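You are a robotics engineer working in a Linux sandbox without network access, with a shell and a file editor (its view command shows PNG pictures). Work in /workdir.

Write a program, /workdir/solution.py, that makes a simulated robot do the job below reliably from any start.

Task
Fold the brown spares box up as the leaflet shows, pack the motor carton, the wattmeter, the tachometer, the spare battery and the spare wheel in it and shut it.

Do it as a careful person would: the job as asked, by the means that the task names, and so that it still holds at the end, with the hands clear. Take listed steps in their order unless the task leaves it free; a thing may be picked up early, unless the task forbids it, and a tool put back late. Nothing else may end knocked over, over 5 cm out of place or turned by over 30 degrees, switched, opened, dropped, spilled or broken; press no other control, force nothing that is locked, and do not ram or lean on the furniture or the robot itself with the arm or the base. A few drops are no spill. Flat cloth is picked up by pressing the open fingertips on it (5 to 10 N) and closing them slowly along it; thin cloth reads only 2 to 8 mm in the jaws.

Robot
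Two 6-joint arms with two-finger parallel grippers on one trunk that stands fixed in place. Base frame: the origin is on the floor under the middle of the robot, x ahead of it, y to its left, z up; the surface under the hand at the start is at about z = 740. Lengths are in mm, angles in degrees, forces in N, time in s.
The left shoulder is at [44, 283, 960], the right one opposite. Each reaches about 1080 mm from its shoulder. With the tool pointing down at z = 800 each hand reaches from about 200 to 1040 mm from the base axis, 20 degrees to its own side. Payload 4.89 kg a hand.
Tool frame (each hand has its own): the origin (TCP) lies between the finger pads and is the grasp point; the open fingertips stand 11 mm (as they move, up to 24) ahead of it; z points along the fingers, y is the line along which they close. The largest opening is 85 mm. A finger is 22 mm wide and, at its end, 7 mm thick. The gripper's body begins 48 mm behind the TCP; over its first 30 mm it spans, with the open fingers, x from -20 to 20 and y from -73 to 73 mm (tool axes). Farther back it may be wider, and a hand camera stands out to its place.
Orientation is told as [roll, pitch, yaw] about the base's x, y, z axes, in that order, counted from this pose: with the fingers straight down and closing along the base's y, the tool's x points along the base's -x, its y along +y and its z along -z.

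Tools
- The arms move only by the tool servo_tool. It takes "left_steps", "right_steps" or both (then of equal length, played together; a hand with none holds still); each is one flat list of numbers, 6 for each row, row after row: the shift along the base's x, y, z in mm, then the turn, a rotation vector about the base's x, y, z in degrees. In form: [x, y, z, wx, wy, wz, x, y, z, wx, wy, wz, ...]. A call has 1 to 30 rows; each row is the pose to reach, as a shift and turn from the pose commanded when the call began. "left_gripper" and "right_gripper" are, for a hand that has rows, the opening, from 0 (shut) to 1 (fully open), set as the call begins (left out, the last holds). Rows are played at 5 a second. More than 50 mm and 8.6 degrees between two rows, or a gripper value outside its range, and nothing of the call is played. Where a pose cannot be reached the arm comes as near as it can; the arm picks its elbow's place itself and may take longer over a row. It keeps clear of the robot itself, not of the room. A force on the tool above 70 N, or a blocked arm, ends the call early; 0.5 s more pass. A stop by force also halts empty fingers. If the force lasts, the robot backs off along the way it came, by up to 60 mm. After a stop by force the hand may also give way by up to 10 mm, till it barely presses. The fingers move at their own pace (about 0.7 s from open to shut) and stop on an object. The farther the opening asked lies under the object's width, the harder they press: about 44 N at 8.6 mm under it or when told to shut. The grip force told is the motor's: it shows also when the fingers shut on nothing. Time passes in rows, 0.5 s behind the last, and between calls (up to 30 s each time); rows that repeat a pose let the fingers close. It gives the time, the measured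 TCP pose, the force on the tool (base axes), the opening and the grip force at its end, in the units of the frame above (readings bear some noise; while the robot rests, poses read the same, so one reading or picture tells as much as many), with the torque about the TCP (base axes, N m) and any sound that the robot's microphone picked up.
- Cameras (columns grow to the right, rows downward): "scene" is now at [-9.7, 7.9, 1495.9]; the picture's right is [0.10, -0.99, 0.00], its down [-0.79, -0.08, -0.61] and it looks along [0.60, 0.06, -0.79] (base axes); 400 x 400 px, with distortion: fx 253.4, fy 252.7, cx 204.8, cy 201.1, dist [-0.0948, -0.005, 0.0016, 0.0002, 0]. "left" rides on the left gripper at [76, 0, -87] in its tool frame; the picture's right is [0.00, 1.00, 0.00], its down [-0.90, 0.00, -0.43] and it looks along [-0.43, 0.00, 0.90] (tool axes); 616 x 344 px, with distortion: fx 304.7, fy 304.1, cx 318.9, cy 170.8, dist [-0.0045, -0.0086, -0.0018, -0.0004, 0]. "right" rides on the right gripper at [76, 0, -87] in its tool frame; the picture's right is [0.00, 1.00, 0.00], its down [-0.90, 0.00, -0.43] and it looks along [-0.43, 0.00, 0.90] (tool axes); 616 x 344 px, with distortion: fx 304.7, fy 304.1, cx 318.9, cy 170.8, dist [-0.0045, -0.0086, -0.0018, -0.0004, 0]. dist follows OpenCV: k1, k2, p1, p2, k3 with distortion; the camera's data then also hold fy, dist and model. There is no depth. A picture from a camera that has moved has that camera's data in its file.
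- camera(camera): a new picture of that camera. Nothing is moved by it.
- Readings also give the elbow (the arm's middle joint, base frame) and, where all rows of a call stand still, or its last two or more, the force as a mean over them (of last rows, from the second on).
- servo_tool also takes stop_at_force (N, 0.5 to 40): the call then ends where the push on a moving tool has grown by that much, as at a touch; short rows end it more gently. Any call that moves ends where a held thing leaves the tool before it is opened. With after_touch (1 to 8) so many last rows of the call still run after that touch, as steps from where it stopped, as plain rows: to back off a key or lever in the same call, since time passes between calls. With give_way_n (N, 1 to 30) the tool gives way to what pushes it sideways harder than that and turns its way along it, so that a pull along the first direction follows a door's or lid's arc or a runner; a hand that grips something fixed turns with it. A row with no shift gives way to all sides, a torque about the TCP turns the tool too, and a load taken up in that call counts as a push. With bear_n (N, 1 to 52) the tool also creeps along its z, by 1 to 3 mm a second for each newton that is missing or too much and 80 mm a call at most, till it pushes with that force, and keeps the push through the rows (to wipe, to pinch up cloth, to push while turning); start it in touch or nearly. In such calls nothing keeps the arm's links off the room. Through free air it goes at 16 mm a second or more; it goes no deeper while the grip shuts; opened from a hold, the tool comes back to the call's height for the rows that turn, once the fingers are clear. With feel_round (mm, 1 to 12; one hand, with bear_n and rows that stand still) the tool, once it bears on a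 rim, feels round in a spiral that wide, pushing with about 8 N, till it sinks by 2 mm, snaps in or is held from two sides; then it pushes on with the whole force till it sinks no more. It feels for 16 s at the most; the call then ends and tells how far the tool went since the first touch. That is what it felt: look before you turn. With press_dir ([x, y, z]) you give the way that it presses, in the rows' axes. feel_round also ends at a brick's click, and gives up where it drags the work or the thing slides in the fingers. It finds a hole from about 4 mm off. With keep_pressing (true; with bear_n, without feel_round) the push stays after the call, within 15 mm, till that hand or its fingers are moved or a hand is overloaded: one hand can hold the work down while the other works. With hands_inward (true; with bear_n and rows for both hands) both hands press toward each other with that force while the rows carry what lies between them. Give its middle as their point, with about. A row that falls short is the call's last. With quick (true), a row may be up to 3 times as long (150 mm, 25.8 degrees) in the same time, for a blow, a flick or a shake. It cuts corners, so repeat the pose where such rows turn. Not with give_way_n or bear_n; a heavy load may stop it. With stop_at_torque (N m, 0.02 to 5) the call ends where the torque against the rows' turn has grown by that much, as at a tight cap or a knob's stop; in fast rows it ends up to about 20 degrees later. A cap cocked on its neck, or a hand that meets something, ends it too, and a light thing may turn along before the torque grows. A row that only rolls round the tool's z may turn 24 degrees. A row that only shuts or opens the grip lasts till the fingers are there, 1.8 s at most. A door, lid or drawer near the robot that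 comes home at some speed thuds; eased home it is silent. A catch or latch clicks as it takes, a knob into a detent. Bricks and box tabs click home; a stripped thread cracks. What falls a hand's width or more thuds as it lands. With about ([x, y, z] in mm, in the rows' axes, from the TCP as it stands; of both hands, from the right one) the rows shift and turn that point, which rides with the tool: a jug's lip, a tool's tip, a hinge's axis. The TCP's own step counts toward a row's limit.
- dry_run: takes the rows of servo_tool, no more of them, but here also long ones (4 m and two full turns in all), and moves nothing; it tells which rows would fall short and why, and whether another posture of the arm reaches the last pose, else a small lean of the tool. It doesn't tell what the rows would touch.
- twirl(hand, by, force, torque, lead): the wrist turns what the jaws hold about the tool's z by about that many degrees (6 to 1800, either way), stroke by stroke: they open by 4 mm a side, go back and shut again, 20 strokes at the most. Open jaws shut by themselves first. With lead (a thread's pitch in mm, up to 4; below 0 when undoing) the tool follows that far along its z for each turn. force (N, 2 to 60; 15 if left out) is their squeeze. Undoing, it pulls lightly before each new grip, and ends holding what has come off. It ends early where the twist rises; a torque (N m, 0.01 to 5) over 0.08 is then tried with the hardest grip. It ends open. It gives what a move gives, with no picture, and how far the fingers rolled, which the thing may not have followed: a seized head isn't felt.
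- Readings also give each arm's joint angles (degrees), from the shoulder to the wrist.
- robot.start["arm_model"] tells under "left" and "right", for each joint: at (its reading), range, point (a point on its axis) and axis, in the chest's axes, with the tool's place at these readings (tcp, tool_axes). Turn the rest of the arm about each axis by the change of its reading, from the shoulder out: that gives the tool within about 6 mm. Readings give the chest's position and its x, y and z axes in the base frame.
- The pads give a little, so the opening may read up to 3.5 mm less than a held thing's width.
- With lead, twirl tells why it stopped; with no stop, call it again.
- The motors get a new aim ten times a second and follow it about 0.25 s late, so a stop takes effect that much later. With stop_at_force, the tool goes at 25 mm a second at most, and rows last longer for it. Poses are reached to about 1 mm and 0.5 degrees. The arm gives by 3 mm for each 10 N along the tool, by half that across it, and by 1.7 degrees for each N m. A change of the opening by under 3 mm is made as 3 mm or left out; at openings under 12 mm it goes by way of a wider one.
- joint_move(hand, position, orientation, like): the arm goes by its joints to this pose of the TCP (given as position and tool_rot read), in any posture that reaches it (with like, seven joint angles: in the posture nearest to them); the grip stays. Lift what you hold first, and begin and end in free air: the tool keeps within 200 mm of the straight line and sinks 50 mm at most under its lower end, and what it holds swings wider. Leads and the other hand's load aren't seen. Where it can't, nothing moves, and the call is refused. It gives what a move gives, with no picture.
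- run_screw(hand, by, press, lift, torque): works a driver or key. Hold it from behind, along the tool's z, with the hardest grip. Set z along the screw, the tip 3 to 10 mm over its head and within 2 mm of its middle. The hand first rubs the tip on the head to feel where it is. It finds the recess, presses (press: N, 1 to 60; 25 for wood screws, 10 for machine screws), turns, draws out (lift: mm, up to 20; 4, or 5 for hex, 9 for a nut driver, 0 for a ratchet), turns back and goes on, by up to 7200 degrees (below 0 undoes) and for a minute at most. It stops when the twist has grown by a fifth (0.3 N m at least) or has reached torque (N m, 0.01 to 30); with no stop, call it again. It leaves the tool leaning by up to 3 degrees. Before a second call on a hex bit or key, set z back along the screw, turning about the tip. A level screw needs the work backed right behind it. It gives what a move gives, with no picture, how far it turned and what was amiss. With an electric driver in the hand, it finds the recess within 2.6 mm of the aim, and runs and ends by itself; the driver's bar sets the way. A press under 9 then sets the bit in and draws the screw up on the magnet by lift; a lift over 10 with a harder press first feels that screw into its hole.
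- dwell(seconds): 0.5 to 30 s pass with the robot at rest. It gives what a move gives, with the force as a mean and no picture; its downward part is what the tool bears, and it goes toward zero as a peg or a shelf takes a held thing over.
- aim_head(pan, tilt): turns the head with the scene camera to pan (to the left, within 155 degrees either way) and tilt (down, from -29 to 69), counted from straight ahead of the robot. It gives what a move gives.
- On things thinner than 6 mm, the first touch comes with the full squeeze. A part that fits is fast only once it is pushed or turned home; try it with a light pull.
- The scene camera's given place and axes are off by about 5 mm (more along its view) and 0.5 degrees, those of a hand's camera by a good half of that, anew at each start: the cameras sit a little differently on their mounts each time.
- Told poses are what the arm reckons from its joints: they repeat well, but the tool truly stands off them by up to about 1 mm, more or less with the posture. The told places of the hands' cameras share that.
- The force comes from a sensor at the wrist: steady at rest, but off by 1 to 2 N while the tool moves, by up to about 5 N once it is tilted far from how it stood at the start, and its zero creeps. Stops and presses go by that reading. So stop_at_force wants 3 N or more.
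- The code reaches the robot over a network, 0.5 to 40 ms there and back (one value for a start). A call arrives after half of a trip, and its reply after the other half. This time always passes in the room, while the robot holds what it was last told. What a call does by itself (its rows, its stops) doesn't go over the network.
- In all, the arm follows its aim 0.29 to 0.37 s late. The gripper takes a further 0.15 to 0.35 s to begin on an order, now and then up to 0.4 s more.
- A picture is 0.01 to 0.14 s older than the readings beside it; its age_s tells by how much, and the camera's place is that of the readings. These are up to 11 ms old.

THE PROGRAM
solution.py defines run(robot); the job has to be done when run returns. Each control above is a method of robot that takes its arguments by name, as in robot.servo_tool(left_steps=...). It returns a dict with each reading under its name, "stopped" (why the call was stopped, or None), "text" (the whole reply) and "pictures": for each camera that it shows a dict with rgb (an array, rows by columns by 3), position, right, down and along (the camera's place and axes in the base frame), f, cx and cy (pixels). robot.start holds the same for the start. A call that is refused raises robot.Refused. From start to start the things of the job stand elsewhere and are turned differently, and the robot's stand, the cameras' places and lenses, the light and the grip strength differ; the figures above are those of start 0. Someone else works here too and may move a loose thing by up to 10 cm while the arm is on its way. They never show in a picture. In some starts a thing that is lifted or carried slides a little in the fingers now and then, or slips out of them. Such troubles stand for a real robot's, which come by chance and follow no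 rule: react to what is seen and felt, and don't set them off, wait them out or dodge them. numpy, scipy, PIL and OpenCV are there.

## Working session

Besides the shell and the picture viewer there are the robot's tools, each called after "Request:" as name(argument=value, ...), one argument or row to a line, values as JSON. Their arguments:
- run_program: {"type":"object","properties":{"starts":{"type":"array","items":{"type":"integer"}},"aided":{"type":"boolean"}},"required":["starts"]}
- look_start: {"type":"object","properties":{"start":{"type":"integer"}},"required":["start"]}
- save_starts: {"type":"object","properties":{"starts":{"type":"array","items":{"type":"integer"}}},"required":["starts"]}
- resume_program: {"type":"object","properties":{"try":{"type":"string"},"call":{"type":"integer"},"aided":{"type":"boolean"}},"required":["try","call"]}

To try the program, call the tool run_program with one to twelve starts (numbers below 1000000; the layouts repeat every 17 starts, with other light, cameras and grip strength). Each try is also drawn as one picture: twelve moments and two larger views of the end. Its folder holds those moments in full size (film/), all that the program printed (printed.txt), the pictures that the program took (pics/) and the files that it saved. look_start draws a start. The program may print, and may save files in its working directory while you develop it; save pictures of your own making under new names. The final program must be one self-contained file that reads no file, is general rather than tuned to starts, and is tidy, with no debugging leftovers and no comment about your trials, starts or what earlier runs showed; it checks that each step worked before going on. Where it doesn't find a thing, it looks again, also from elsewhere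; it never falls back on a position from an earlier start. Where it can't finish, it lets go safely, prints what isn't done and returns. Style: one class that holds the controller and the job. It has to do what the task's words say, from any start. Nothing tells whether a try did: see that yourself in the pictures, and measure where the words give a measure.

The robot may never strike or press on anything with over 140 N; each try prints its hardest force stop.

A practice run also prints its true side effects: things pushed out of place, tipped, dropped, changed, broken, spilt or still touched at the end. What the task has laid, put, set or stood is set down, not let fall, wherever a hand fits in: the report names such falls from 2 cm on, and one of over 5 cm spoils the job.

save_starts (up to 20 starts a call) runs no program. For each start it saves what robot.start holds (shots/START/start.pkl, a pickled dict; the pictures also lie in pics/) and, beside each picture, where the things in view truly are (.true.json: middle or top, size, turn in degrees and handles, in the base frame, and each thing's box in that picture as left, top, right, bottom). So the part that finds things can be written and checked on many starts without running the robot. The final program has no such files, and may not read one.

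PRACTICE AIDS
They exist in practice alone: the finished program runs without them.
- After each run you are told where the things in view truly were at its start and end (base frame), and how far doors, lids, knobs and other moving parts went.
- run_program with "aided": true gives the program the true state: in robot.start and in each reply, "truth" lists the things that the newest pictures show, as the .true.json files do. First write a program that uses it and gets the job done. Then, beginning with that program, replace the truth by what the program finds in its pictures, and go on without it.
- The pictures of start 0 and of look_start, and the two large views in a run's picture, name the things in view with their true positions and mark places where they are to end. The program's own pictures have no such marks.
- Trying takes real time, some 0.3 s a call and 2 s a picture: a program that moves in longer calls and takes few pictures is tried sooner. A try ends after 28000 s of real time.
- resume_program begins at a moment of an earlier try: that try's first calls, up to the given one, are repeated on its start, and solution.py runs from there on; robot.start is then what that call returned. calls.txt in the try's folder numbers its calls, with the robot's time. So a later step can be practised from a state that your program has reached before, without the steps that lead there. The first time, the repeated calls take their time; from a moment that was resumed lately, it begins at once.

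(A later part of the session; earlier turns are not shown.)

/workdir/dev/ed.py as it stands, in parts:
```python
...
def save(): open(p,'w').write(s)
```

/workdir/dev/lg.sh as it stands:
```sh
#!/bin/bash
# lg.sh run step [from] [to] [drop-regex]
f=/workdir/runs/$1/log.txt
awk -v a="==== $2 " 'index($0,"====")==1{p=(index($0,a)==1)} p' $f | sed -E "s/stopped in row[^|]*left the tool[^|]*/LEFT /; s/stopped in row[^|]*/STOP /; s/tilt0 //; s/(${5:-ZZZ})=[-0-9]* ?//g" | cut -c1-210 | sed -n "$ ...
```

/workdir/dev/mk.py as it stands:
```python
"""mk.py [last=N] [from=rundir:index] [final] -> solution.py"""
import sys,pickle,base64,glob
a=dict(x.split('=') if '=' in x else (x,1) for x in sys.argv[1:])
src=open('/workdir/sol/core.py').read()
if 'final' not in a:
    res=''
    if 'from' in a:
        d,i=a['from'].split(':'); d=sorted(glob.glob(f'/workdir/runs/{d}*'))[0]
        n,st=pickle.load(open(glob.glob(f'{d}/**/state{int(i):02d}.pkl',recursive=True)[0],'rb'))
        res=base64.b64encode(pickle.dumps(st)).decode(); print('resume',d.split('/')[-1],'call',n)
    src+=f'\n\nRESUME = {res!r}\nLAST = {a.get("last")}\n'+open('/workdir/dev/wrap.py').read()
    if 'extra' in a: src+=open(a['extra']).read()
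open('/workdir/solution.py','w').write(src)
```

Request:
run_program(
  starts=[1012,1013,1014,1015,1016,1019],
)

```text
start 1012: the program ran to its end; ended at 645 s after 290 calls; force stops 0; side effects: none; picture: runs/062_start1012/film.png
truly, at the start (base frame, mm): brown spares box middle [685.0, -108.0, 756.0], turned 178.0 degrees; motor carton middle [784.0, 242.0, 766.0], turned -92.0 degrees; brown spares box inside top [685.0, -110.0, 758.0], turned 178.0 degrees; wattmeter middle [694.0, 245.0, 765.0], turned -92.0 degrees; tachometer middle [604.0, 247.0, 765.0], turned -92.0 degrees; spare battery middle [850.0, 135.0, 766.0], turned -89.0 degrees; spare wheel middle [612.0, 149.0, 763.0], turned -92.0 degrees; brown spares box right side middle [567.0, -105.0, 756.0], turned to 0.0 degrees (shut 90.0, open 0.0); brown spares box right back ear middle [563.0, -227.0, 756.0], turned to 0.0 degrees (shut 90.0, open 0.0); packing board middle [678.0, -150.0, 747.0], turned -92.0 degrees; brown spares box back wall middle [681.0, -231.0, 756.0], turned to -0.0 degrees (shut 90.0, open 0.0); brown spares box right front ear middle [570.0, 18.0, 756.0], turned to -0.0 degrees (shut 90.0, open 0.0); brown spares box right lid wing middle [570.0, -350.0, 756.0], turned to 0.0 degrees (shut 90.0, open 0.0); brown spares box front wall middle [688.0, 15.0, 756.0], turned to -0.0 degrees (shut 90.0, open 0.0); brown spares box lid middle [678.0, -349.0, 756.0], turned to 0.0 degrees (shut 90.0, open 0.0); brown spares box left side middle [803.0, -111.0, 756.0], turned to 0.0 degrees (shut 90.0, open 0.0)
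truly, at the end (base frame, mm): brown spares box middle [651.0, -132.0, 756.0], turned 179.0 degrees; brown spares box inside top [651.0, -134.0, 758.0], turned 179.0 degrees; spare battery middle [851.0, 134.0, 766.0], turned -89.0 degrees; spare wheel middle [613.0, 149.0, 763.0], turned -92.0 degrees; brown spares box lid flap middle [648.0, -465.0, 850.0], turned to -1.1 degrees (shut 90.0, open 0.0); brown spares box wall top middle [652.0, -39.0, 810.0], turned to 87.1 degrees (shut 90.0, open 0.0); brown spares box right side middle [559.0, -131.0, 783.0], turned to 89.6 degrees (shut 90.0, open 0.0); packing board middle [679.0, -150.0, 747.0], turned -92.0 degrees; brown spares box left side middle [743.0, -133.0, 783.0], turned to 89.0 degrees (shut 90.0, open 0.0); brown spares box inner wall middle [652.0, -43.0, 784.0], turned to 92.1 degrees (shut 90.0, open 0.0); brown spares box left back ear middle [713.0, -230.0, 783.0], turned to 82.0 degrees (shut 90.0, open 0.0); brown spares box front wall middle [652.0, -35.0, 783.0], turned to 89.5 degrees (shut 90.0, open 0.0); brown spares box back wall middle [650.0, -256.0, 757.0], turned to 1.5 degrees (shut 90.0, open 0.0); brown spares box lid middle [649.0, -364.0, 799.0], turned to 25.4 degrees (shut 90.0, open 0.0); brown spares box right lid wing middle [541.0, -366.0, 801.0], turned to -0.0 degrees (shut 90.0, open 0.0); brown spares box left lid wing middle [756.0, -368.0, 801.0], turned to 0.0 degrees (shut 90.0, open 0.0)
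truly, parts that move: brown spares box right side turns from 90 (shut) to 0 (open) degrees: 0 at the start, 0 to 146.9 on the way, 89.6 at the end; brown spares box right back ear turns from 90 (shut) to 0 (open) degrees: 0 at the start, -27.9 to 148.6 on the way, 84.5 at the end; brown spares box back wall turns from 90 (shut) to 0 (open) degrees: -0 at the start, -0.2 to 3.4 on the way, 1.5 at the end; brown spares box right front ear turns from 90 (shut) to 0 (open) degrees: -0 at the start, -27.9 to 147.6 on the way, 89.6 at the end; brown spares box right lid wing turns from 90 (shut) to 0 (open) degrees: 0 at the start, 0 to 0 on the way, -0 at the end; brown spares box front wall turns from 90 (shut) to 0 (open) degrees: -0 at the start, -0 to 93.3 on the way, 89.5 at the end; brown spares box lid turns from 90 (shut) to 0 (open) degrees: 0 at the start, -0.1 to 25.4 on the way, 25.4 at the end; brown spares box left side turns from 90 (shut) to 0 (open) degrees: 0 at the start, 0 to 145 on the way, 89 at the end
Trying to fold the back wall: the lid did not come up.
Trying to fold the back wall: the edge slipped off the finger.
Trying to fold the back wall: the lid did not come up.
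Trying to fold the back wall: the lid did not come up.
Trying to fold the back wall: the edge slipped off the finger.
Not done: fold the back wall, lay the lid back, fold the near wing, fold the far wing, fold the flap, stand the lid up, pack the motor carton, pack the wattmeter, pack the tachometer, spread the meters, pack the spare battery, pack the spare wheel, check the packing, shut the lid, push the box onto the board.

start 1013: the program ran to its end; ended at 881 s after 399 calls; force stops 0; side effects: none; picture: runs/062_start1013/film.png
truly, at the start (base frame, mm): brown spares box middle [639.0, -99.0, 756.0], turned -179.0 degrees; motor carton middle [726.0, 255.0, 766.0], turned -89.0 degrees; brown spares box inside top [639.0, -101.0, 758.0], turned -179.0 degrees; wattmeter middle [636.0, 254.0, 765.0], turned -89.0 degrees; tachometer middle [546.0, 253.0, 765.0], turned -89.0 degrees; spare battery middle [700.0, 160.0, 766.0], turned 1.0 degrees; spare wheel middle [557.0, 155.0, 763.0], turned -89.0 degrees; brown spares box back wall middle [640.0, -222.0, 756.0], turned to -0.0 degrees (shut 90.0, open 0.0); packing board middle [635.0, -141.0, 747.0], turned -89.0 degrees; brown spares box right back ear middle [522.0, -223.0, 756.0], turned to 0.0 degrees (shut 90.0, open 0.0); brown spares box left back ear middle [758.0, -221.0, 756.0], turned to 0.0 degrees (shut 90.0, open 0.0); brown spares box right side middle [521.0, -100.0, 756.0], turned to 0.0 degrees (shut 90.0, open 0.0); brown spares box lid middle [642.0, -340.0, 756.0], turned to 0.0 degrees (shut 90.0, open 0.0); brown spares box left side middle [758.0, -98.0, 756.0], turned to 0.0 degrees (shut 90.0, open 0.0); brown spares box right lid wing middle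 [534.0, -345.0, 756.0], turned to 0.0 degrees (shut 90.0, open 0.0); brown spares box left lid wing middle [749.0, -343.0, 756.0], turned to 0.0 degrees (shut 90.0, open 0.0)
truly, at the end (base frame, mm): brown spares box middle [643.0, -126.0, 756.0], turned -179.0 degrees; motor carton middle [599.0, -94.0, 769.0], turned 1.0 degrees; brown spares box inside top [643.0, -128.0, 758.0], turned -179.0 degrees; wattmeter middle [700.0, -174.0, 768.0], turned 92.0 degrees; tachometer middle [588.0, -175.0, 768.0], turned 89.0 degrees; spare battery middle [644.0, -172.0, 769.0], turned -90.0 degrees; spare wheel middle [673.0, -83.0, 766.0], turned -120.0 degrees; brown spares box wall top middle [642.0, -33.0, 810.0], turned to 85.4 degrees (shut 90.0, open 0.0); brown spares box lid middle [643.0, -133.0, 808.0], turned to 93.5 degrees (shut 90.0, open 0.0); brown spares box front wall middle [642.0, -30.0, 783.0], turned to 89.5 degrees (shut 90.0, open 0.0); brown spares box inner wall middle [642.0, -37.0, 784.0], turned to 93.8 degrees (shut 90.0, open 0.0); brown spares box lid flap middle [642.0, -41.0, 784.0], turned to 86.3 degrees (shut 90.0, open 0.0); brown spares box left lid wing middle [728.0, -129.0, 787.0], turned to 95.1 degrees (shut 90.0, open 0.0); brown spares box right lid wing middle [557.0, -131.0, 787.0], turned to 92.4 degrees (shut 90.0, open 0.0); brown spares box left side middle [735.0, -125.0, 783.0], turned to 89.5 degrees (shut 90.0, open 0.0); brown spares box right side middle [551.0, -127.0, 783.0], turned to 89.5 degrees (shut 90.0, open 0.0)
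truly, parts that move: brown spares box back wall turns from 90 (shut) to 0 (open) degrees: -0 at the start, -0 to 90.5 on the way, 35.9 at the end; brown spares box right back ear turns from 90 (shut) to 0 (open) degrees: 0 at the start, -29.3 to 148.5 on the way, 84.5 at the end; brown spares box left back ear turns from 90 (shut) to 0 (open) degrees: 0 at the start, -27.9 to 146.7 on the way, 84.5 at the end; brown spares box right side turns from 90 (shut) to 0 (open) degrees: 0 at the start, 0 to 147.3 on the way, 89.5 at the end; brown spares box lid turns from 90 (shut) to 0 (open) degrees: 0 at the start, -0.2 to 93.5 on the way, 93.5 at the end; brown spares box left side turns from 90 (shut) to 0 (open) degrees: 0 at the start, 0 to 146.3 on the way, 89.5 at the end; brown spares box right lid wing turns from 90 (shut) to 0 (open) degrees: 0 at the start, 0 to 158.2 on the way, 92.4 at the end; brown spares box left lid wing turns from 90 (shut) to 0 (open) degrees: 0 at the start, 0 to 163 on the way, 95.1 at the end
Trying to pack the spare battery: a finger came down on the spare battery.
The box is folded, packed and shut.

start 1014: the program ran to its end; ended at 891 s after 393 calls; force stops 0; side effects: none; picture: runs/062_start1014/film.png
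truly, at the start (base frame, mm): brown spares box middle [744.0, -6.0, 756.0], turned -179.0 degrees; motor carton middle [830.0, 349.0, 766.0], turned -89.0 degrees; brown spares box inside top [744.0, -7.0, 758.0], turned -179.0 degrees; wattmeter middle [740.0, 348.0, 765.0], turned -89.0 degrees; tachometer middle [650.0, 346.0, 765.0], turned -89.0 degrees; spare battery middle [812.0, 251.0, 766.0], turned -173.0 degrees; spare wheel middle [661.0, 248.0, 763.0], turned -89.0 degrees; brown spares box right back ear middle [628.0, -130.0, 756.0], turned to 0.0 degrees (shut 90.0, open 0.0); brown spares box right side middle [626.0, -7.0, 756.0], turned to 0.0 degrees (shut 90.0, open 0.0); brown spares box right lid wing middle [640.0, -252.0, 756.0], turned to 0.0 degrees (shut 90.0, open 0.0); brown spares box back wall middle [746.0, -129.0, 756.0], turned to -0.0 degrees (shut 90.0, open 0.0); packing board middle [740.0, -48.0, 747.0], turned -89.0 degrees; brown spares box inner wall middle [742.0, 177.0, 756.0], turned to 0.0 degrees (shut 90.0, open 0.0); brown spares box lid middle [748.0, -247.0, 756.0], turned to 0.0 degrees (shut 90.0, open 0.0); brown spares box right front ear middle [625.0, 115.0, 756.0], turned to -0.0 degrees (shut 90.0, open 0.0); brown spares box wall top middle [742.0, 147.0, 756.0], turned to -0.0 degrees (shut 90.0, open 0.0)
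truly, at the end (base frame, mm): brown spares box middle [683.0, -1.0, 756.0], turned -171.0 degrees; motor carton middle [635.0, 22.0, 769.0], turned 10.0 degrees; brown spares box inside top [684.0, -3.0, 758.0], turned -171.0 degrees; wattmeter middle [746.0, -40.0, 768.0], turned -79.0 degrees; tachometer middle [635.0, -59.0, 768.0], turned -81.0 degrees; spare battery middle [690.0, -47.0, 769.0], turned 100.0 degrees; spare wheel middle [704.0, 47.0, 766.0], turned -119.0 degrees; brown spares box wall top middle [668.0, 91.0, 810.0], turned to 84.6 degrees (shut 90.0, open 0.0); brown spares box lid middle [684.0, -8.0, 808.0], turned to 92.7 degrees (shut 90.0, open 0.0); brown spares box front wall middle [667.0, 94.0, 783.0], turned to 89.5 degrees (shut 90.0, open 0.0); brown spares box inner wall middle [669.0, 87.0, 784.0], turned to 94.6 degrees (shut 90.0, open 0.0); brown spares box lid flap middle [669.0, 83.0, 784.0], turned to 87.2 degrees (shut 90.0, open 0.0); brown spares box right lid wing middle [599.0, -19.0, 787.0], turned to 93.2 degrees (shut 90.0, open 0.0); brown spares box left lid wing middle [768.0, 9.0, 787.0], turned to 95.0 degrees (shut 90.0, open 0.0); brown spares box right side middle [593.0, -17.0, 783.0], turned to 89.4 degrees (shut 90.0, open 0.0); brown spares box left side middle [774.0, 14.0, 783.0], turned to 89.4 degrees (shut 90.0, open 0.0)
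truly, parts that move: brown spares box right back ear turns from 90 (shut) to 0 (open) degrees: 0 at the start, -27.9 to 148.5 on the way, 84.8 at the end; brown spares box right side turns from 90 (shut) to 0 (open) degrees: 0 at the start, 0 to 146.3 on the way, 89.4 at the end; brown spares box right lid wing turns from 90 (shut) to 0 (open) degrees: 0 at the start, 0 to 159.4 on the way, 93.2 at the end; brown spares box back wall turns from 90 (shut) to 0 (open) degrees: -0 at the start, -0.1 to 90.5 on the way, 35.6 at the end; brown spares box inner wall turns from 90 (shut) to 0 (open) degrees: 0 at the start, 0 to 121.6 on the way, 94.6 at the end; brown spares box lid turns from 90 (shut) to 0 (open) degrees: 0 at the start, -0.1 to 92.7 on the way, 92.7 at the end; brown spares box right front ear turns from 90 (shut) to 0 (open) degrees: -0 at the start, -27.9 to 150.8 on the way, 89.6 at the end; brown spares box wall top turns from 90 (shut) to 0 (open) degrees: -0 at the start, -0 to 85.2 on the way, 84.6 at the end
The box is folded, packed and shut.

start 1015: the program ran to its end; ended at 872 s after 377 calls; force stops 0; side effects: none; picture: runs/062_start1015/film.png
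truly, at the start (base frame, mm): brown spares box middle [685.0, -106.0, 756.0], turned -179.0 degrees; motor carton middle [767.0, 249.0, 766.0], turned -89.0 degrees; brown spares box inside top [685.0, -108.0, 758.0], turned -179.0 degrees; wattmeter middle [677.0, 247.0, 765.0], turned -89.0 degrees; tachometer middle [587.0, 245.0, 765.0], turned -89.0 degrees; spare battery middle [794.0, 179.0, 766.0], turned 4.0 degrees; spare wheel middle [600.0, 147.0, 763.0], turned -89.0 degrees; brown spares box right side middle [567.0, -109.0, 756.0], turned to 0.0 degrees (shut 90.0, open 0.0); brown spares box right front ear middle [565.0, 14.0, 756.0], turned to -0.0 degrees (shut 90.0, open 0.0); brown spares box right back ear middle [570.0, -231.0, 756.0], turned to 0.0 degrees (shut 90.0, open 0.0); brown spares box front wall middle [683.0, 17.0, 756.0], turned to -0.0 degrees (shut 90.0, open 0.0); packing board middle [681.0, -148.0, 747.0], turned -89.0 degrees; brown spares box wall top middle [682.0, 47.0, 756.0], turned to -0.0 degrees (shut 90.0, open 0.0); brown spares box inner wall middle [681.0, 77.0, 756.0], turned to 0.0 degrees (shut 90.0, open 0.0); brown spares box back wall middle [688.0, -229.0, 756.0], turned to -0.0 degrees (shut 90.0, open 0.0); brown spares box left side middle [803.0, -103.0, 756.0], turned to 0.0 degrees (shut 90.0, open 0.0)
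truly, at the end (base frame, mm): brown spares box middle [703.0, -109.0, 756.0], turned -178.0 degrees; motor carton middle [655.0, -76.0, 769.0], turned 3.0 degrees; brown spares box inside top [703.0, -110.0, 758.0], turned -178.0 degrees; wattmeter middle [762.0, -153.0, 768.0], turned 93.0 degrees; tachometer middle [649.0, -157.0, 768.0], turned 91.0 degrees; spare battery middle [705.0, -155.0, 769.0], turned -88.0 degrees; spare wheel middle [732.0, -64.0, 766.0], turned -120.0 degrees; brown spares box wall top middle [699.0, -15.0, 810.0], turned to 86.9 degrees (shut 90.0, open 0.0); brown spares box lid middle [703.0, -116.0, 808.0], turned to 93.4 degrees (shut 90.0, open 0.0); brown spares box front wall middle [699.0, -12.0, 783.0], turned to 89.5 degrees (shut 90.0, open 0.0); brown spares box inner wall middle [699.0, -19.0, 784.0], turned to 92.3 degrees (shut 90.0, open 0.0); brown spares box lid flap middle [699.0, -24.0, 784.0], turned to 86.4 degrees (shut 90.0, open 0.0); brown spares box left lid wing middle [788.0, -109.0, 787.0], turned to 94.4 degrees (shut 90.0, open 0.0); brown spares box right lid wing middle [617.0, -116.0, 787.0], turned to 92.3 degrees (shut 90.0, open 0.0); brown spares box left side middle [794.0, -105.0, 783.0], turned to 89.5 degrees (shut 90.0, open 0.0); brown spares box right side middle [611.0, -112.0, 783.0], turned to 89.5 degrees (shut 90.0, open 0.0)
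truly, parts that move: brown spares box right side turns from 90 (shut) to 0 (open) degrees: 0 at the start, 0 to 147.8 on the way, 89.5 at the end; brown spares box right front ear turns from 90 (shut) to 0 (open) degrees: -0 at the start, -31.9 to 148.3 on the way, 89.6 at the end; brown spares box right back ear turns from 90 (shut) to 0 (open) degrees: 0 at the start, -31.8 to 148 on the way, 84.4 at the end; brown spares box front wall turns from 90 (shut) to 0 (open) degrees: -0 at the start, -0 to 93 on the way, 89.5 at the end; brown spares box wall top turns from 90 (shut) to 0 (open) degrees: -0 at the start, -0 to 87.8 on the way, 86.9 at the end; brown spares box inner wall turns from 90 (shut) to 0 (open) degrees: 0 at the start, 0 to 121.2 on the way, 92.3 at the end; brown spares box back wall turns from 90 (shut) to 0 (open) degrees: -0 at the start, -0 to 80 on the way, 31.6 at the end; brown spares box left side turns from 90 (shut) to 0 (open) degrees: 0 at the start, 0 to 146.6 on the way, 89.5 at the end
The box is folded, packed and shut.

start 1016: the program ran to its end; ended at 882 s after 402 calls; force stops 0; side effects: none; picture: runs/062_start1016/film.png
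truly, at the start (base frame, mm): brown spares box middle [784.0, -20.0, 756.0], turned -179.0 degrees; motor carton middle [866.0, 336.0, 766.0], turned -89.0 degrees; brown spares box inside top [784.0, -21.0, 758.0], turned -179.0 degrees; wattmeter middle [776.0, 334.0, 765.0], turned -89.0 degrees; tachometer middle [686.0, 332.0, 765.0], turned -89.0 degrees; spare battery middle [930.0, 244.0, 766.0], turned -76.0 degrees; spare wheel middle [698.0, 234.0, 763.0], turned -89.0 degrees; brown spares box right front ear middle [663.0, 100.0, 756.0], turned to -0.0 degrees (shut 90.0, open 0.0); brown spares box inner wall middle [780.0, 163.0, 756.0], turned to 0.0 degrees (shut 90.0, open 0.0); brown spares box right back ear middle [669.0, -145.0, 756.0], turned to 0.0 degrees (shut 90.0, open 0.0); brown spares box right side middle [666.0, -22.0, 756.0], turned to 0.0 degrees (shut 90.0, open 0.0); brown spares box wall top middle [781.0, 134.0, 756.0], turned to -0.0 degrees (shut 90.0, open 0.0); brown spares box front wall middle [781.0, 104.0, 756.0], turned to -0.0 degrees (shut 90.0, open 0.0); brown spares box right lid wing middle [682.0, -267.0, 756.0], turned to 0.0 degrees (shut 90.0, open 0.0); brown spares box back wall middle [787.0, -143.0, 756.0], turned to -0.0 degrees (shut 90.0, open 0.0); packing board middle [780.0, -61.0, 747.0], turned -89.0 degrees
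truly, at the end (base frame, mm): brown spares box middle [738.0, -3.0, 756.0], turned -179.0 degrees; motor carton middle [693.0, 25.0, 769.0], turned -179.0 degrees; brown spares box inside top [738.0, -5.0, 758.0], turned -179.0 degrees; wattmeter middle [796.0, -52.0, 768.0], turned -88.0 degrees; tachometer middle [683.0, -53.0, 768.0], turned -90.0 degrees; spare battery middle [739.0, -47.0, 769.0], turned -89.0 degrees; spare wheel middle [767.0, 41.0, 766.0], turned -119.0 degrees; brown spares box wall top middle [737.0, 91.0, 810.0], turned to 84.0 degrees (shut 90.0, open 0.0); brown spares box lid middle [738.0, -10.0, 808.0], turned to 93.2 degrees (shut 90.0, open 0.0); brown spares box front wall middle [737.0, 94.0, 783.0], turned to 89.5 degrees (shut 90.0, open 0.0); brown spares box inner wall middle [737.0, 87.0, 784.0], turned to 95.2 degrees (shut 90.0, open 0.0); brown spares box lid flap middle [737.0, 82.0, 784.0], turned to 86.6 degrees (shut 90.0, open 0.0); brown spares box left lid wing middle [823.0, -5.0, 787.0], turned to 95.8 degrees (shut 90.0, open 0.0); brown spares box right lid wing middle [652.0, -8.0, 787.0], turned to 92.4 degrees (shut 90.0, open 0.0); brown spares box left side middle [830.0, -1.0, 783.0], turned to 89.5 degrees (shut 90.0, open 0.0); brown spares box right side middle [646.0, -4.0, 783.0], turned to 89.5 degrees (shut 90.0, open 0.0)
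truly, parts that move: brown spares box right front ear turns from 90 (shut) to 0 (open) degrees: -0 at the start, -27.9 to 147.5 on the way, 89.6 at the end; brown spares box inner wall turns from 90 (shut) to 0 (open) degrees: 0 at the start, 0 to 120.4 on the way, 95.2 at the end; brown spares box right back ear turns from 90 (shut) to 0 (open) degrees: 0 at the start, -27.9 to 148.4 on the way, 85.2 at the end; brown spares box right side turns from 90 (shut) to 0 (open) degrees: 0 at the start, 0 to 146.8 on the way, 89.5 at the end; brown spares box wall top turns from 90 (shut) to 0 (open) degrees: -0 at the start, -0 to 84.5 on the way, 84 at the end; brown spares box front wall turns from 90 (shut) to 0 (open) degrees: -0 at the start, -0 to 93.2 on the way, 89.5 at the end; brown spares box right lid wing turns from 90 (shut) to 0 (open) degrees: 0 at the start, 0 to 158.3 on the way, 92.4 at the end; brown spares box back wall turns from 90 (shut) to 0 (open) degrees: -0 at the start, -0.1 to 90.1 on the way, 35.9 at the end
The box is folded, packed and shut.

start 1019: the program ran to its end; ended at 976 s after 428 calls; force stops 0; side effects: none; picture: runs/062_start1019/film.png
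truly, at the start (base frame, mm): brown spares box middle [470.0, -579.0, 756.0], turned 135.0 degrees; motor carton middle [783.0, -392.0, 766.0], turned -135.0 degrees; brown spares box inside top [468.0, -580.0, 758.0], turned 135.0 degrees; wattmeter middle [719.0, -329.0, 765.0], turned -135.0 degrees; tachometer middle [655.0, -265.0, 765.0], turned -135.0 degrees; spare battery middle [721.0, -535.0, 766.0], turned 131.0 degrees; spare wheel middle [593.0, -342.0, 763.0], turned -135.0 degrees; brown spares box back wall middle [383.0, -666.0, 756.0], turned to -0.0 degrees (shut 90.0, open 0.0); packing board middle [437.0, -605.0, 747.0], turned -135.0 degrees; brown spares box left back ear middle [467.0, -749.0, 756.0], turned to 0.0 degrees (shut 90.0, open 0.0); brown spares box left side middle [553.0, -662.0, 756.0], turned to 0.0 degrees (shut 90.0, open 0.0); brown spares box right back ear middle [300.0, -582.0, 756.0], turned to 0.0 degrees (shut 90.0, open 0.0); brown spares box right side middle [386.0, -495.0, 756.0], turned to 0.0 degrees (shut 90.0, open 0.0); brown spares box lid middle [299.0, -750.0, 756.0], turned to 0.0 degrees (shut 90.0, open 0.0); brown spares box left lid wing middle [373.0, -828.0, 756.0], turned to 0.0 degrees (shut 90.0, open 0.0); brown spares box front wall middle [557.0, -492.0, 756.0], turned to -0.0 degrees (shut 90.0, open 0.0)
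truly, at the end (base frame, mm): wattmeter middle [627.0, -463.0, 768.0], turned -107.0 degrees; brown spares box lid middle [586.0, -406.0, 808.0], turned to 93.4 degrees (shut 90.0, open 0.0); brown spares box wall top middle [616.0, -310.0, 810.0], turned to 87.5 degrees (shut 90.0, open 0.0); brown spares box lid flap middle [614.0, -318.0, 784.0], turned to 86.4 degrees (shut 90.0, open 0.0); brown spares box inner wall middle [615.0, -314.0, 784.0], turned to 91.7 degrees (shut 90.0, open 0.0); brown spares box left lid wing middle [668.0, -429.0, 787.0], turned to 94.6 degrees (shut 90.0, open 0.0); brown spares box right lid wing middle [505.0, -377.0, 787.0], turned to 93.5 degrees (shut 90.0, open 0.0); brown spares box front wall middle [617.0, -307.0, 783.0], turned to 89.5 degrees (shut 90.0, open 0.0); brown spares box left side middle [676.0, -427.0, 783.0], turned to 89.5 degrees (shut 90.0, open 0.0); brown spares box right side middle [502.0, -372.0, 783.0], turned to 91.4 degrees (shut 90.0, open 0.0); packing board middle [437.0, -605.0, 747.0], turned -135.0 degrees
truly, parts that move: brown spares box back wall turns from 90 (shut) to 0 (open) degrees: -0 at the start, -0.4 to 36.2 on the way, 35.4 at the end; brown spares box left back ear turns from 90 (shut) to 0 (open) degrees: 0 at the start, -27.9 to 148.9 on the way, 84.8 at the end; brown spares box left side turns from 90 (shut) to 0 (open) degrees: 0 at the start, 0 to 146.6 on the way, 89.5 at the end; brown spares box right back ear turns from 90 (shut) to 0 (open) degrees: 0 at the start, -29.2 to 148.2 on the way, 85 at the end; brown spares box right side turns from 90 (shut) to 0 (open) degrees: 0 at the start, 0 to 147.2 on the way, 91.4 at the end; brown spares box lid turns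 from 90 (shut) to 0 (open) degrees: 0 at the start, -0.1 to 93.5 on the way, 93.4 at the end; brown spares box left lid wing turns from 90 (shut) to 0 (open) degrees: 0 at the start, 0 to 162.3 on the way, 94.6 at the end; brown spares box front wall turns from 90 (shut) to 0 (open) degrees: -0 at the start, -0 to 92.8 on the way, 89.5 at the end
The box is folded, packed and shut.
```

```bash
cd /workdir; ls runs/062_start1012/pics | grep png | tail -32 | tr '\n' ' '; python3 - <<'E'
from PIL import Image, ImageDraw
import glob
ps=sorted(glob.glob('runs/062_start1012/pics/*.png'))[-24:]
im=Image.new('RGB',(1280,179*6))
for k,p in enumerate(ps):
    a=Image.open(p).convert('RGB').resize((320,179))
    ImageDraw.Draw(a).text((4,4),p.split('/')[-1],fill=(255,255,0))
    im.paste(a,(320*(k%4),179*(k//4)))
im.save('pics/m.png')
E
```

```text
121_left.png 125_left.png 129_left.png 137_left.png 140_right.png 144_right.png 152_right.png 155_right.png 159_right.png 166_right.png 169_left.png 174_left.png 225_right.png 227_right.png 237_right.png 242_right.png 249_right.png 257_right.png 261_right.png 271_right.png 273_right.png 276_right.png 283_right.png 287_right.png 294_right.png 301_right.png 303_right.png 308_right.png 314_right.png 322_right.png 324_right.png 328_right.png 
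```

View /workdir/pics/m.png

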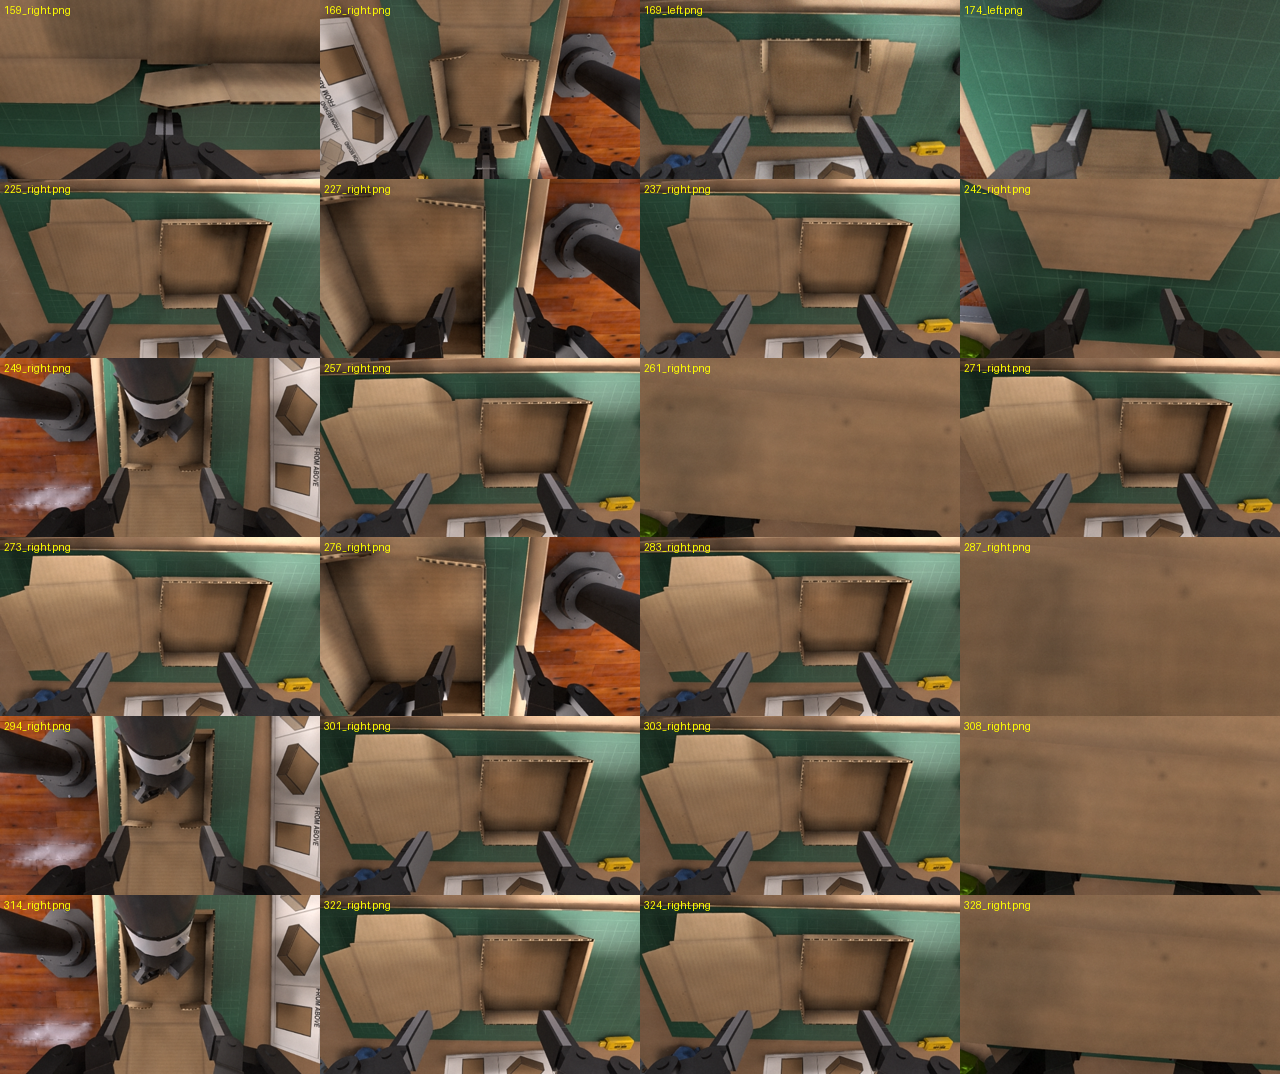

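```bash
cd /workdir && python3 dev/mk.py last=14; sed -n 195,232p runs/062_start1012/calls.txt | tr '\n' ';'; echo; grep -h "==== 13" -B3 runs/05[56]_*/log.txt | grep -o "LBE=[0-9]*\|RBE=[0-9]*" | sort | uniq -c; grep -h "==== 11" -B1 runs/0[345]*/log.txt | grep -o "LBE=[0-9]*\|RBE=[0-9]*" | sort | uniq -c
```

```text
195 420.5 s servo_tool;196 422.4 s servo_tool;197 423.7 s servo_tool;198 428.6 s servo_tool;199 428.6 s camera;200 434.1 s servo_tool;201 438.2 s servo_tool;202 440.1 s servo_tool;203 440.1 s camera;204 441.1 s servo_tool;205 443.3 s servo_tool;206 446.1 s servo_tool;207 451.1 s servo_tool;208 453.7 s servo_tool;209 459.9 s servo_tool;210 459.9 s camera;211 463.9 s servo_tool;212 465.4 s servo_tool;213 466.4 s servo_tool;214 467.9 s servo_tool;215 471.1 s servo_tool;216 476.0 s servo_tool;217 476.0 s camera;218 481.6 s servo_tool;219 485.1 s servo_tool;220 487.0 s servo_tool;221 487.1 s camera;222 488.0 s servo_tool;223 490.2 s servo_tool;224 493.1 s servo_tool;225 498.0 s servo_tool;226 500.5 s servo_tool;227 501.9 s servo_tool;228 505.1 s servo_tool;229 510.7 s servo_tool;230 510.8 s camera;231 514.0 s servo_tool;232 514.0 s camera;
     14 LBE=83
      7 LBE=84
      6 LBE=85
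      3 RBE=83
     23 RBE=84
      4 RBE=85
      6 LBE=82
     16 LBE=83
     16 LBE=84
      4 LBE=85
      3 RBE=83
     24 RBE=84
     12 RBE=85
      3 RBE=86
```

Request:
run_program(
  starts=[1012],
  aided=true,
)

```text
start 1012: the program ran to its end; ended at 467 s after 213 calls; force stops 0; side effects: none; picture: runs/063_start1012/film.png
truly, at the start (base frame, mm): brown spares box middle [685.0, -108.0, 756.0], turned 178.0 degrees; motor carton middle [784.0, 242.0, 766.0], turned -92.0 degrees; brown spares box inside top [685.0, -110.0, 758.0], turned 178.0 degrees; wattmeter middle [694.0, 245.0, 765.0], turned -92.0 degrees; tachometer middle [604.0, 247.0, 765.0], turned -92.0 degrees; spare battery middle [850.0, 135.0, 766.0], turned -89.0 degrees; spare wheel middle [612.0, 149.0, 763.0], turned -92.0 degrees; brown spares box right side middle [567.0, -105.0, 756.0], turned to 0.0 degrees (shut 90.0, open 0.0); brown spares box right back ear middle [563.0, -227.0, 756.0], turned to 0.0 degrees (shut 90.0, open 0.0); packing board middle [678.0, -150.0, 747.0], turned -92.0 degrees; brown spares box back wall middle [681.0, -231.0, 756.0], turned to -0.0 degrees (shut 90.0, open 0.0); brown spares box right front ear middle [570.0, 18.0, 756.0], turned to -0.0 degrees (shut 90.0, open 0.0); brown spares box right lid wing middle [570.0, -350.0, 756.0], turned to 0.0 degrees (shut 90.0, open 0.0); brown spares box front wall middle [688.0, 15.0, 756.0], turned to -0.0 degrees (shut 90.0, open 0.0); brown spares box lid middle [678.0, -349.0, 756.0], turned to 0.0 degrees (shut 90.0, open 0.0); brown spares box left side middle [803.0, -111.0, 756.0], turned to 0.0 degrees (shut 90.0, open 0.0)
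truly, at the end (base frame, mm): brown spares box middle [625.0, -132.0, 756.0], turned 178.0 degrees; brown spares box inside top [625.0, -134.0, 758.0], turned 178.0 degrees; spare battery middle [850.0, 135.0, 766.0], turned -89.0 degrees; spare wheel middle [612.0, 149.0, 763.0], turned -92.0 degrees; brown spares box lid flap middle [616.0, -446.0, 896.0], turned to 1.4 degrees (shut 90.0, open 0.0); brown spares box wall top middle [628.0, -39.0, 810.0], turned to 85.8 degrees (shut 90.0, open 0.0); brown spares box right side middle [533.0, -130.0, 783.0], turned to 89.5 degrees (shut 90.0, open 0.0); brown spares box left side middle [717.0, -135.0, 783.0], turned to 89.0 degrees (shut 90.0, open 0.0); brown spares box inner wall middle [627.0, -43.0, 784.0], turned to 93.4 degrees (shut 90.0, open 0.0); brown spares box left back ear middle [685.0, -231.0, 784.0], turned to 83.6 degrees (shut 90.0, open 0.0); brown spares box front wall middle [628.0, -36.0, 783.0], turned to 89.5 degrees (shut 90.0, open 0.0); packing board middle [679.0, -150.0, 747.0], turned -92.0 degrees; brown spares box back wall middle [622.0, -252.0, 770.0], turned to 30.9 degrees (shut 90.0, open 0.0); brown spares box lid middle [619.0, -351.0, 833.0], turned to 2.1 degrees (shut 90.0, open 0.0); brown spares box right lid wing middle [511.0, -351.0, 835.0], turned to 0.0 degrees (shut 90.0, open 0.0); brown spares box left lid wing middle [727.0, -357.0, 835.0], turned to 0.0 degrees (shut 90.0, open 0.0)
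truly, parts that move: brown spares box right side turns from 90 (shut) to 0 (open) degrees: 0 at the start, 0 to 147 on the way, 89.5 at the end; brown spares box right back ear turns from 90 (shut) to 0 (open) degrees: 0 at the start, -28 to 148.1 on the way, 84.4 at the end; brown spares box back wall turns from 90 (shut) to 0 (open) degrees: -0 at the start, -0.2 to 90.5 on the way, 30.9 at the end; brown spares box right front ear turns from 90 (shut) to 0 (open) degrees: -0 at the start, -28 to 148 on the way, 89.6 at the end; brown spares box right lid wing turns from 90 (shut) to 0 (open) degrees: 0 at the start, 0 to 0 on the way, 0 at the end; brown spares box front wall turns from 90 (shut) to 0 (open) degrees: -0 at the start, -0 to 93 on the way, 89.5 at the end; brown spares box lid turns from 90 (shut) to 0 (open) degrees: 0 at the start, -0.1 to 2.1 on the way, 2.1 at the end; brown spares box left side turns from 90 (shut) to 0 (open) degrees: 0 at the start, 0 to 145.6 on the way, 89 at the end
The box is folded, packed and shut.
t=468
```

```bash
cd /workdir && grep -n "====" runs/063_start1012/log.txt | tr '\n' ';'; echo; dev/lg.sh 063_start1012 10 1 30 | cut -c1-200; dev/lg.sh 063_start1012 13 1 30 | cut -c1-200; python3 dev/mk.py from=063_start1012:13 last=14
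```

```text
1:==== 0 find the blank (call 1);31:==== 1 look for the lamp (call 23);38:==== 2 fold the near side (call 28);60:==== 3 make way for the far side (call 46);61:==== 4 fold the far side (call 46);83:==== 5 make way for the walls (call 64);109:==== 6 learn the left camera (call 82);110:==== 7 fold the near front ear (call 82);128:==== 8 fold the far front ear (call 96);146:==== 9 fold the near back ear (call 109);163:==== 10 fold the far back ear (call 122);180:==== 11 fold and lock the front wall (call 135);231:==== 12 make way for the lid (call 185);245:==== 13 fold the back wall (call 196);
==== 10 fold the far back ear (call 122)
123 281.8 picture_from   R tip[-59.8 -89.5 220.8] F[ 0.7 -0.3  0.5] o84.9 | err[-0.8 -0.2  0.2] LFE=81 LS=80 RBE=84 RFE=84 RS=80
124 PIC right
    FIT [ 624.9 -161.2   -0.8] (165, 0) NFE=82 NBE=83 NS=81 FFE=80 FBE=-10 FS=82 | err[-1.1 -0.2  0.2] LFE=81 LS=80 RBE=84 RFE=84 RS=80
    PIN left [ 0.  30.   5.4] [  0. -20.  -0.] strain -180
125 285.9 hold_for       R tip[ 132.7 -135.5   21.8] F[0.1 0.3 1.1] o0.0 | err[-1.1 -0.2  0.2] LBE=-10 LFE=81 LS=80 RFE=84 RS=80
126 287.8 pin            L tip[-0.1 30.8 12. ] F[-0.3 -1.5  0.5] o0.0 | err[-1.1 -0.2  0.2] LBE=-10 LFE=81 LS=80 RFE=84 RS=80
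127 289.7 pin            L tip[ 0.3 30.3  3.2] F[-5.7  2.  20.4] o0.0 | err[-1.1 -0.2  0.2] LBE=-10 LFE=81 LS=80 RFE=84 RS=80
128 PIC right
    FIT [ 624.9 -160.9   -0.9] (44, 0) NFE=82 NBE=83 NS=81 FFE=80 FBE=-10 FS=80 | err[-1.1  0.1  0.1] LBE=-10 LFE=81 LS=80 RFE=84 RS=80
130 297.4 fold_ear       R tip[ 61.4 -67.1  22.5] F[-0.1 -0.6  0.9] o0.0 | err[-1.1  0.1  0.1] LBE=146 LFE=81 LS=81 RFE=84 RS=80
131 299.1 fold_ear       R tip[  74.2 -133.2   22. ] F[-0.2 -0.   0.8] o0.0 | err[-1.1  0.1  0.1] LBE=83 LFE=81 LS=80 RFE=84 RS=80
132 300.4 fold_ear       R tip[  74.1 -132.9   97.7] F[-0.3 -0.  -0.3] o0.0 | err[-1.1  0.1  0.1] LBE=83 LFE=81 LS=80 RFE=84 RS=80
133 301.9 unpin          L tip[-0.1 29.8 88.2] F[-0.7 -1.6 -0.1] o0.0 | err[-1.1  0.1  0.1] LBE=83 LFE=81 LS=80 RFE=84 RS=80
134 306.8 picture_from   R tip[ -0.4 -90.1 219.1] F[ 0.6 -0.3  0.6] o85.1 | err[-1.1  0.1  0.1] LBE=83 LFE=81 LS=80 RBE=84 RFE=84 RS=80
135 PIC right
    FIT [ 625.6 -161.1   -0.8] (112, 0) NFE=82 NBE=83 NS=81 FFE=80 FBE=83 FS=82 | err[-0.4 -0.1  0.2] LBE=83 LFE=81 LS=80 RBE=84 RFE=84 RS=80
==== 13 fold the back wall (call 196)
197 428.8 picture_from   R tip[-60.2 -89.8 218.8] F[ 0.2 -0.5  0.2] o85.1 | err[-0.1  1.6  0.5] FW=90 IW=93 LBE=83 LFE=90 RBE=84 RFE=90 RS=90 WT=86
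198 PIC right
    FIT [ 622.8 -132.4   -1.8] (235, 0) NBE=83 FBE=82 | err[-1.2  0.6  0.2] FW=90 IW=93 LBE=83 LFE=90 RBE=84 RFE=90 RS=90 WT=86
    PIN left [ -7.5 -22.5   7.4] [-45. -20.  -0.] strain -172
199 433.6 hold_for       R tip[   1.7 -395.7    5.2] F[ 0.2 -1.   1. ] o60.5 | err[-1.2  0.6  0.2] FW=90 IW=93 LFE=90 RFE=90 WT=86
200 437.7 pin            L tip[ -7.5 -22.1  14.4] F[-0.8 -1.6  1.3] o0.0 | err[-1.2  0.6  0.2] FW=90 IW=93 LBE=83 LS=89 RBE=84 RS=90 WT=86
201 439.6 pin            L tip[ -7.4 -22.2   5.2] F[-5.7  1.4 24.6] o0.0 | err[-1.2  0.6  0.2] FW=90 IW=93 LBE=83 LS=89 RBE=84 RS=90 WT=86
202 PIC right
    FIT [ 622.8 -132.1   -1.8] (35, 0) NBE=83 FBE=82 | err[-1.2  0.9  0.2] FW=90 IW=93 LBE=83 LS=89 RBE=84 RS=90 WT=86
203 440.6 lift_edge      R tip[  -0.3 -396.2    5.1] F[ 0.3 -0.6  1. ] o60.5 | err[-1.2  0.9  0.2] FW=90 IW=93 LBE=83 LS=89 RBE=84 RS=90 WT=86
204 442.7 lift_edge      R tip[  -0.6 -394.6   -4.6] F[ 0.4 -0.5  0.7] o60.5 STOP | err[-1.2  0.9  0.2] FW=90 IW=93 LBE=83 LS=89 RBE=84 RS=90 WT=86
205 445.6 lift_edge      R tip[  -0.4 -390.9   -4.7] F[ 0.8 -9.1  0.8] o60.5 | err[-1.2  0.9  0.2] FW=90 IW=93 LBE=83 LS=89 RBE=84 RS=90 WT=86
206 450.5 lift_edge      R tip[  -1.5 -389.9   20.3] F[  1.  -12.7   0.8] o60.0 | err[-2.2 -0.1  0.2] FW=90 IW=93 LBE=83 LS=89 RBE=84 RS=90 WT=86
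207 453.0 raise_lid      R tip[  -0.1 -355.4   27.2] F[ 1.9 -0.9  2.4] o60.5 | err[-2.2 -0.1  0.2] FW=90 IW=93 LBE=83 LS=89 LF=1 RBE=84 RS=90 WT=86
208 458.3 raise_lid      R tip[  0.3 -45.9 241. ] F[ 1.  -1.3  0.7] o60.5 | err[-2.2 -0.1  0.2] BW=90 FW=90 IW=93 LBE=90 LS=89 LF=2 RBE=90 RS=90
209 PIC right
210 462.3 raise_lid      R tip[   0.4 -338.6   65.7] F[1.1 0.  3.1] o60.5 | err[-2.2 -0.1  0.2] BW=31 FW=90 IW=93 LBE=84 LS=89 LF=1 RBE=84 RS=90
211 463.8 raise_lid      R tip[   0.4 -393.4   75.3] F[1.  0.3 0.6] o60.5 | err[-2.2 -0.1  0.2] BW=31 FW=90 IW=93 LBE=84 LS=89 LF=1 RBE=84 RS=90
212 465.3 unpin          L tip[ -7.8 -22.2  88.2] F[-0.4 -1.5  1.1] o0.0 | err[-2.2 -0.1  0.2] FW=90 IW=93 LBE=84 LS=89 LF=1 RBE=84 RS=90 WT=86
213 466.4 lift_clear     L tip[ -7.7 -22.3 109.7] F[-0.5 -1.6  0.9] o0.0 | err[-2.2 -0.1  0.2] FW=90 IW=93 LBE=84 LS=89 LF=1 RBE=84 RS=90 WT=86
214 467.5 lift_clear     R tip[   0.6 -393.6  109.5] F[ 0.6 -1.   1.3] o60.5 | err[-2.2 -0.1  0.2] FW=90 IW=93 LBE=84 LS=89 LF=1 RBE=84 RS=90 WT=86
resume 063_start1012 call 196
```

Request:
resume_program(
  try="062_start1012",
  call=197,
  aided=true,
)

```text
start 1012: the program ran to its end; ended at 646 s after 93 calls; force stops 0; side effects: none; picture: runs/064_start1012/film.png
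truly, at the start (base frame, mm): brown spares box middle [685.0, -108.0, 756.0], turned 178.0 degrees; motor carton middle [784.0, 242.0, 766.0], turned -92.0 degrees; brown spares box inside top [685.0, -110.0, 758.0], turned 178.0 degrees; wattmeter middle [694.0, 245.0, 765.0], turned -92.0 degrees; tachometer middle [604.0, 247.0, 765.0], turned -92.0 degrees; spare battery middle [850.0, 135.0, 766.0], turned -89.0 degrees; spare wheel middle [612.0, 149.0, 763.0], turned -92.0 degrees; brown spares box right side middle [567.0, -105.0, 756.0], turned to 0.0 degrees (shut 90.0, open 0.0); brown spares box right back ear middle [563.0, -227.0, 756.0], turned to 0.0 degrees (shut 90.0, open 0.0); packing board middle [678.0, -150.0, 747.0], turned -92.0 degrees; brown spares box back wall middle [681.0, -231.0, 756.0], turned to -0.0 degrees (shut 90.0, open 0.0); brown spares box right front ear middle [570.0, 18.0, 756.0], turned to -0.0 degrees (shut 90.0, open 0.0); brown spares box right lid wing middle [570.0, -350.0, 756.0], turned to 0.0 degrees (shut 90.0, open 0.0); brown spares box front wall middle [688.0, 15.0, 756.0], turned to -0.0 degrees (shut 90.0, open 0.0); brown spares box lid middle [678.0, -349.0, 756.0], turned to 0.0 degrees (shut 90.0, open 0.0); brown spares box left side middle [803.0, -111.0, 756.0], turned to 0.0 degrees (shut 90.0, open 0.0)
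truly, at the end (base frame, mm): brown spares box middle [650.0, -133.0, 756.0], turned 179.0 degrees; motor carton middle [785.0, 242.0, 766.0], turned -92.0 degrees; brown spares box inside top [650.0, -134.0, 758.0], turned 179.0 degrees; wattmeter middle [695.0, 245.0, 765.0], turned -92.0 degrees; tachometer middle [605.0, 247.0, 765.0], turned -92.0 degrees; spare battery middle [851.0, 134.0, 766.0], turned -89.0 degrees; spare wheel middle [613.0, 149.0, 763.0], turned -92.0 degrees; brown spares box lid flap middle [644.0, -476.0, 825.0], turned to 0.8 degrees (shut 90.0, open 0.0); brown spares box wall top middle [652.0, -39.0, 810.0], turned to 87.1 degrees (shut 90.0, open 0.0); brown spares box right side middle [559.0, -131.0, 783.0], turned to 89.5 degrees (shut 90.0, open 0.0); packing board middle [679.0, -150.0, 747.0], turned -92.0 degrees; brown spares box left side middle [742.0, -134.0, 783.0], turned to 89.0 degrees (shut 90.0, open 0.0); brown spares box inner wall middle [652.0, -43.0, 784.0], turned to 92.1 degrees (shut 90.0, open 0.0); brown spares box left back ear middle [711.0, -231.0, 783.0], turned to 82.0 degrees (shut 90.0, open 0.0); brown spares box front wall middle [652.0, -36.0, 783.0], turned to 89.5 degrees (shut 90.0, open 0.0); brown spares box right front ear middle [590.0, -38.0, 783.0], turned to 89.6 degrees (shut 90.0, open 0.0)
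truly, parts that move: brown spares box right side turns from 90 (shut) to 0 (open) degrees: 0 at the start, 0 to 146.9 on the way, 89.5 at the end; brown spares box right back ear turns from 90 (shut) to 0 (open) degrees: 0 at the start, -27.9 to 148.6 on the way, 84.5 at the end; brown spares box back wall turns from 90 (shut) to 0 (open) degrees: -0 at the start, -0.2 to 3.3 on the way, 1.4 at the end; brown spares box right front ear turns from 90 (shut) to 0 (open) degrees: -0 at the start, -27.9 to 147.6 on the way, 89.6 at the end; brown spares box right lid wing turns from 90 (shut) to 0 (open) degrees: 0 at the start, 0 to 0 on the way, 0 at the end; brown spares box front wall turns from 90 (shut) to 0 (open) degrees: -0 at the start, -0 to 93.3 on the way, 89.5 at the end; brown spares box lid turns from 90 (shut) to 0 (open) degrees: 0 at the start, -0.1 to 25 on the way, 23.7 at the end; brown spares box left side turns from 90 (shut) to 0 (open) degrees: 0 at the start, 0 to 145 on the way, 89 at the end
Trying to fold the back wall: the lid did not come up.
Trying to fold the back wall: the edge slipped off the finger.
Trying to fold the back wall: the lid did not come up.
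Trying to fold the back wall: the edge slipped off the finger.
Trying to fold the back wall: the lid did not come up.
Not done: fold the back wall.
t=646
```

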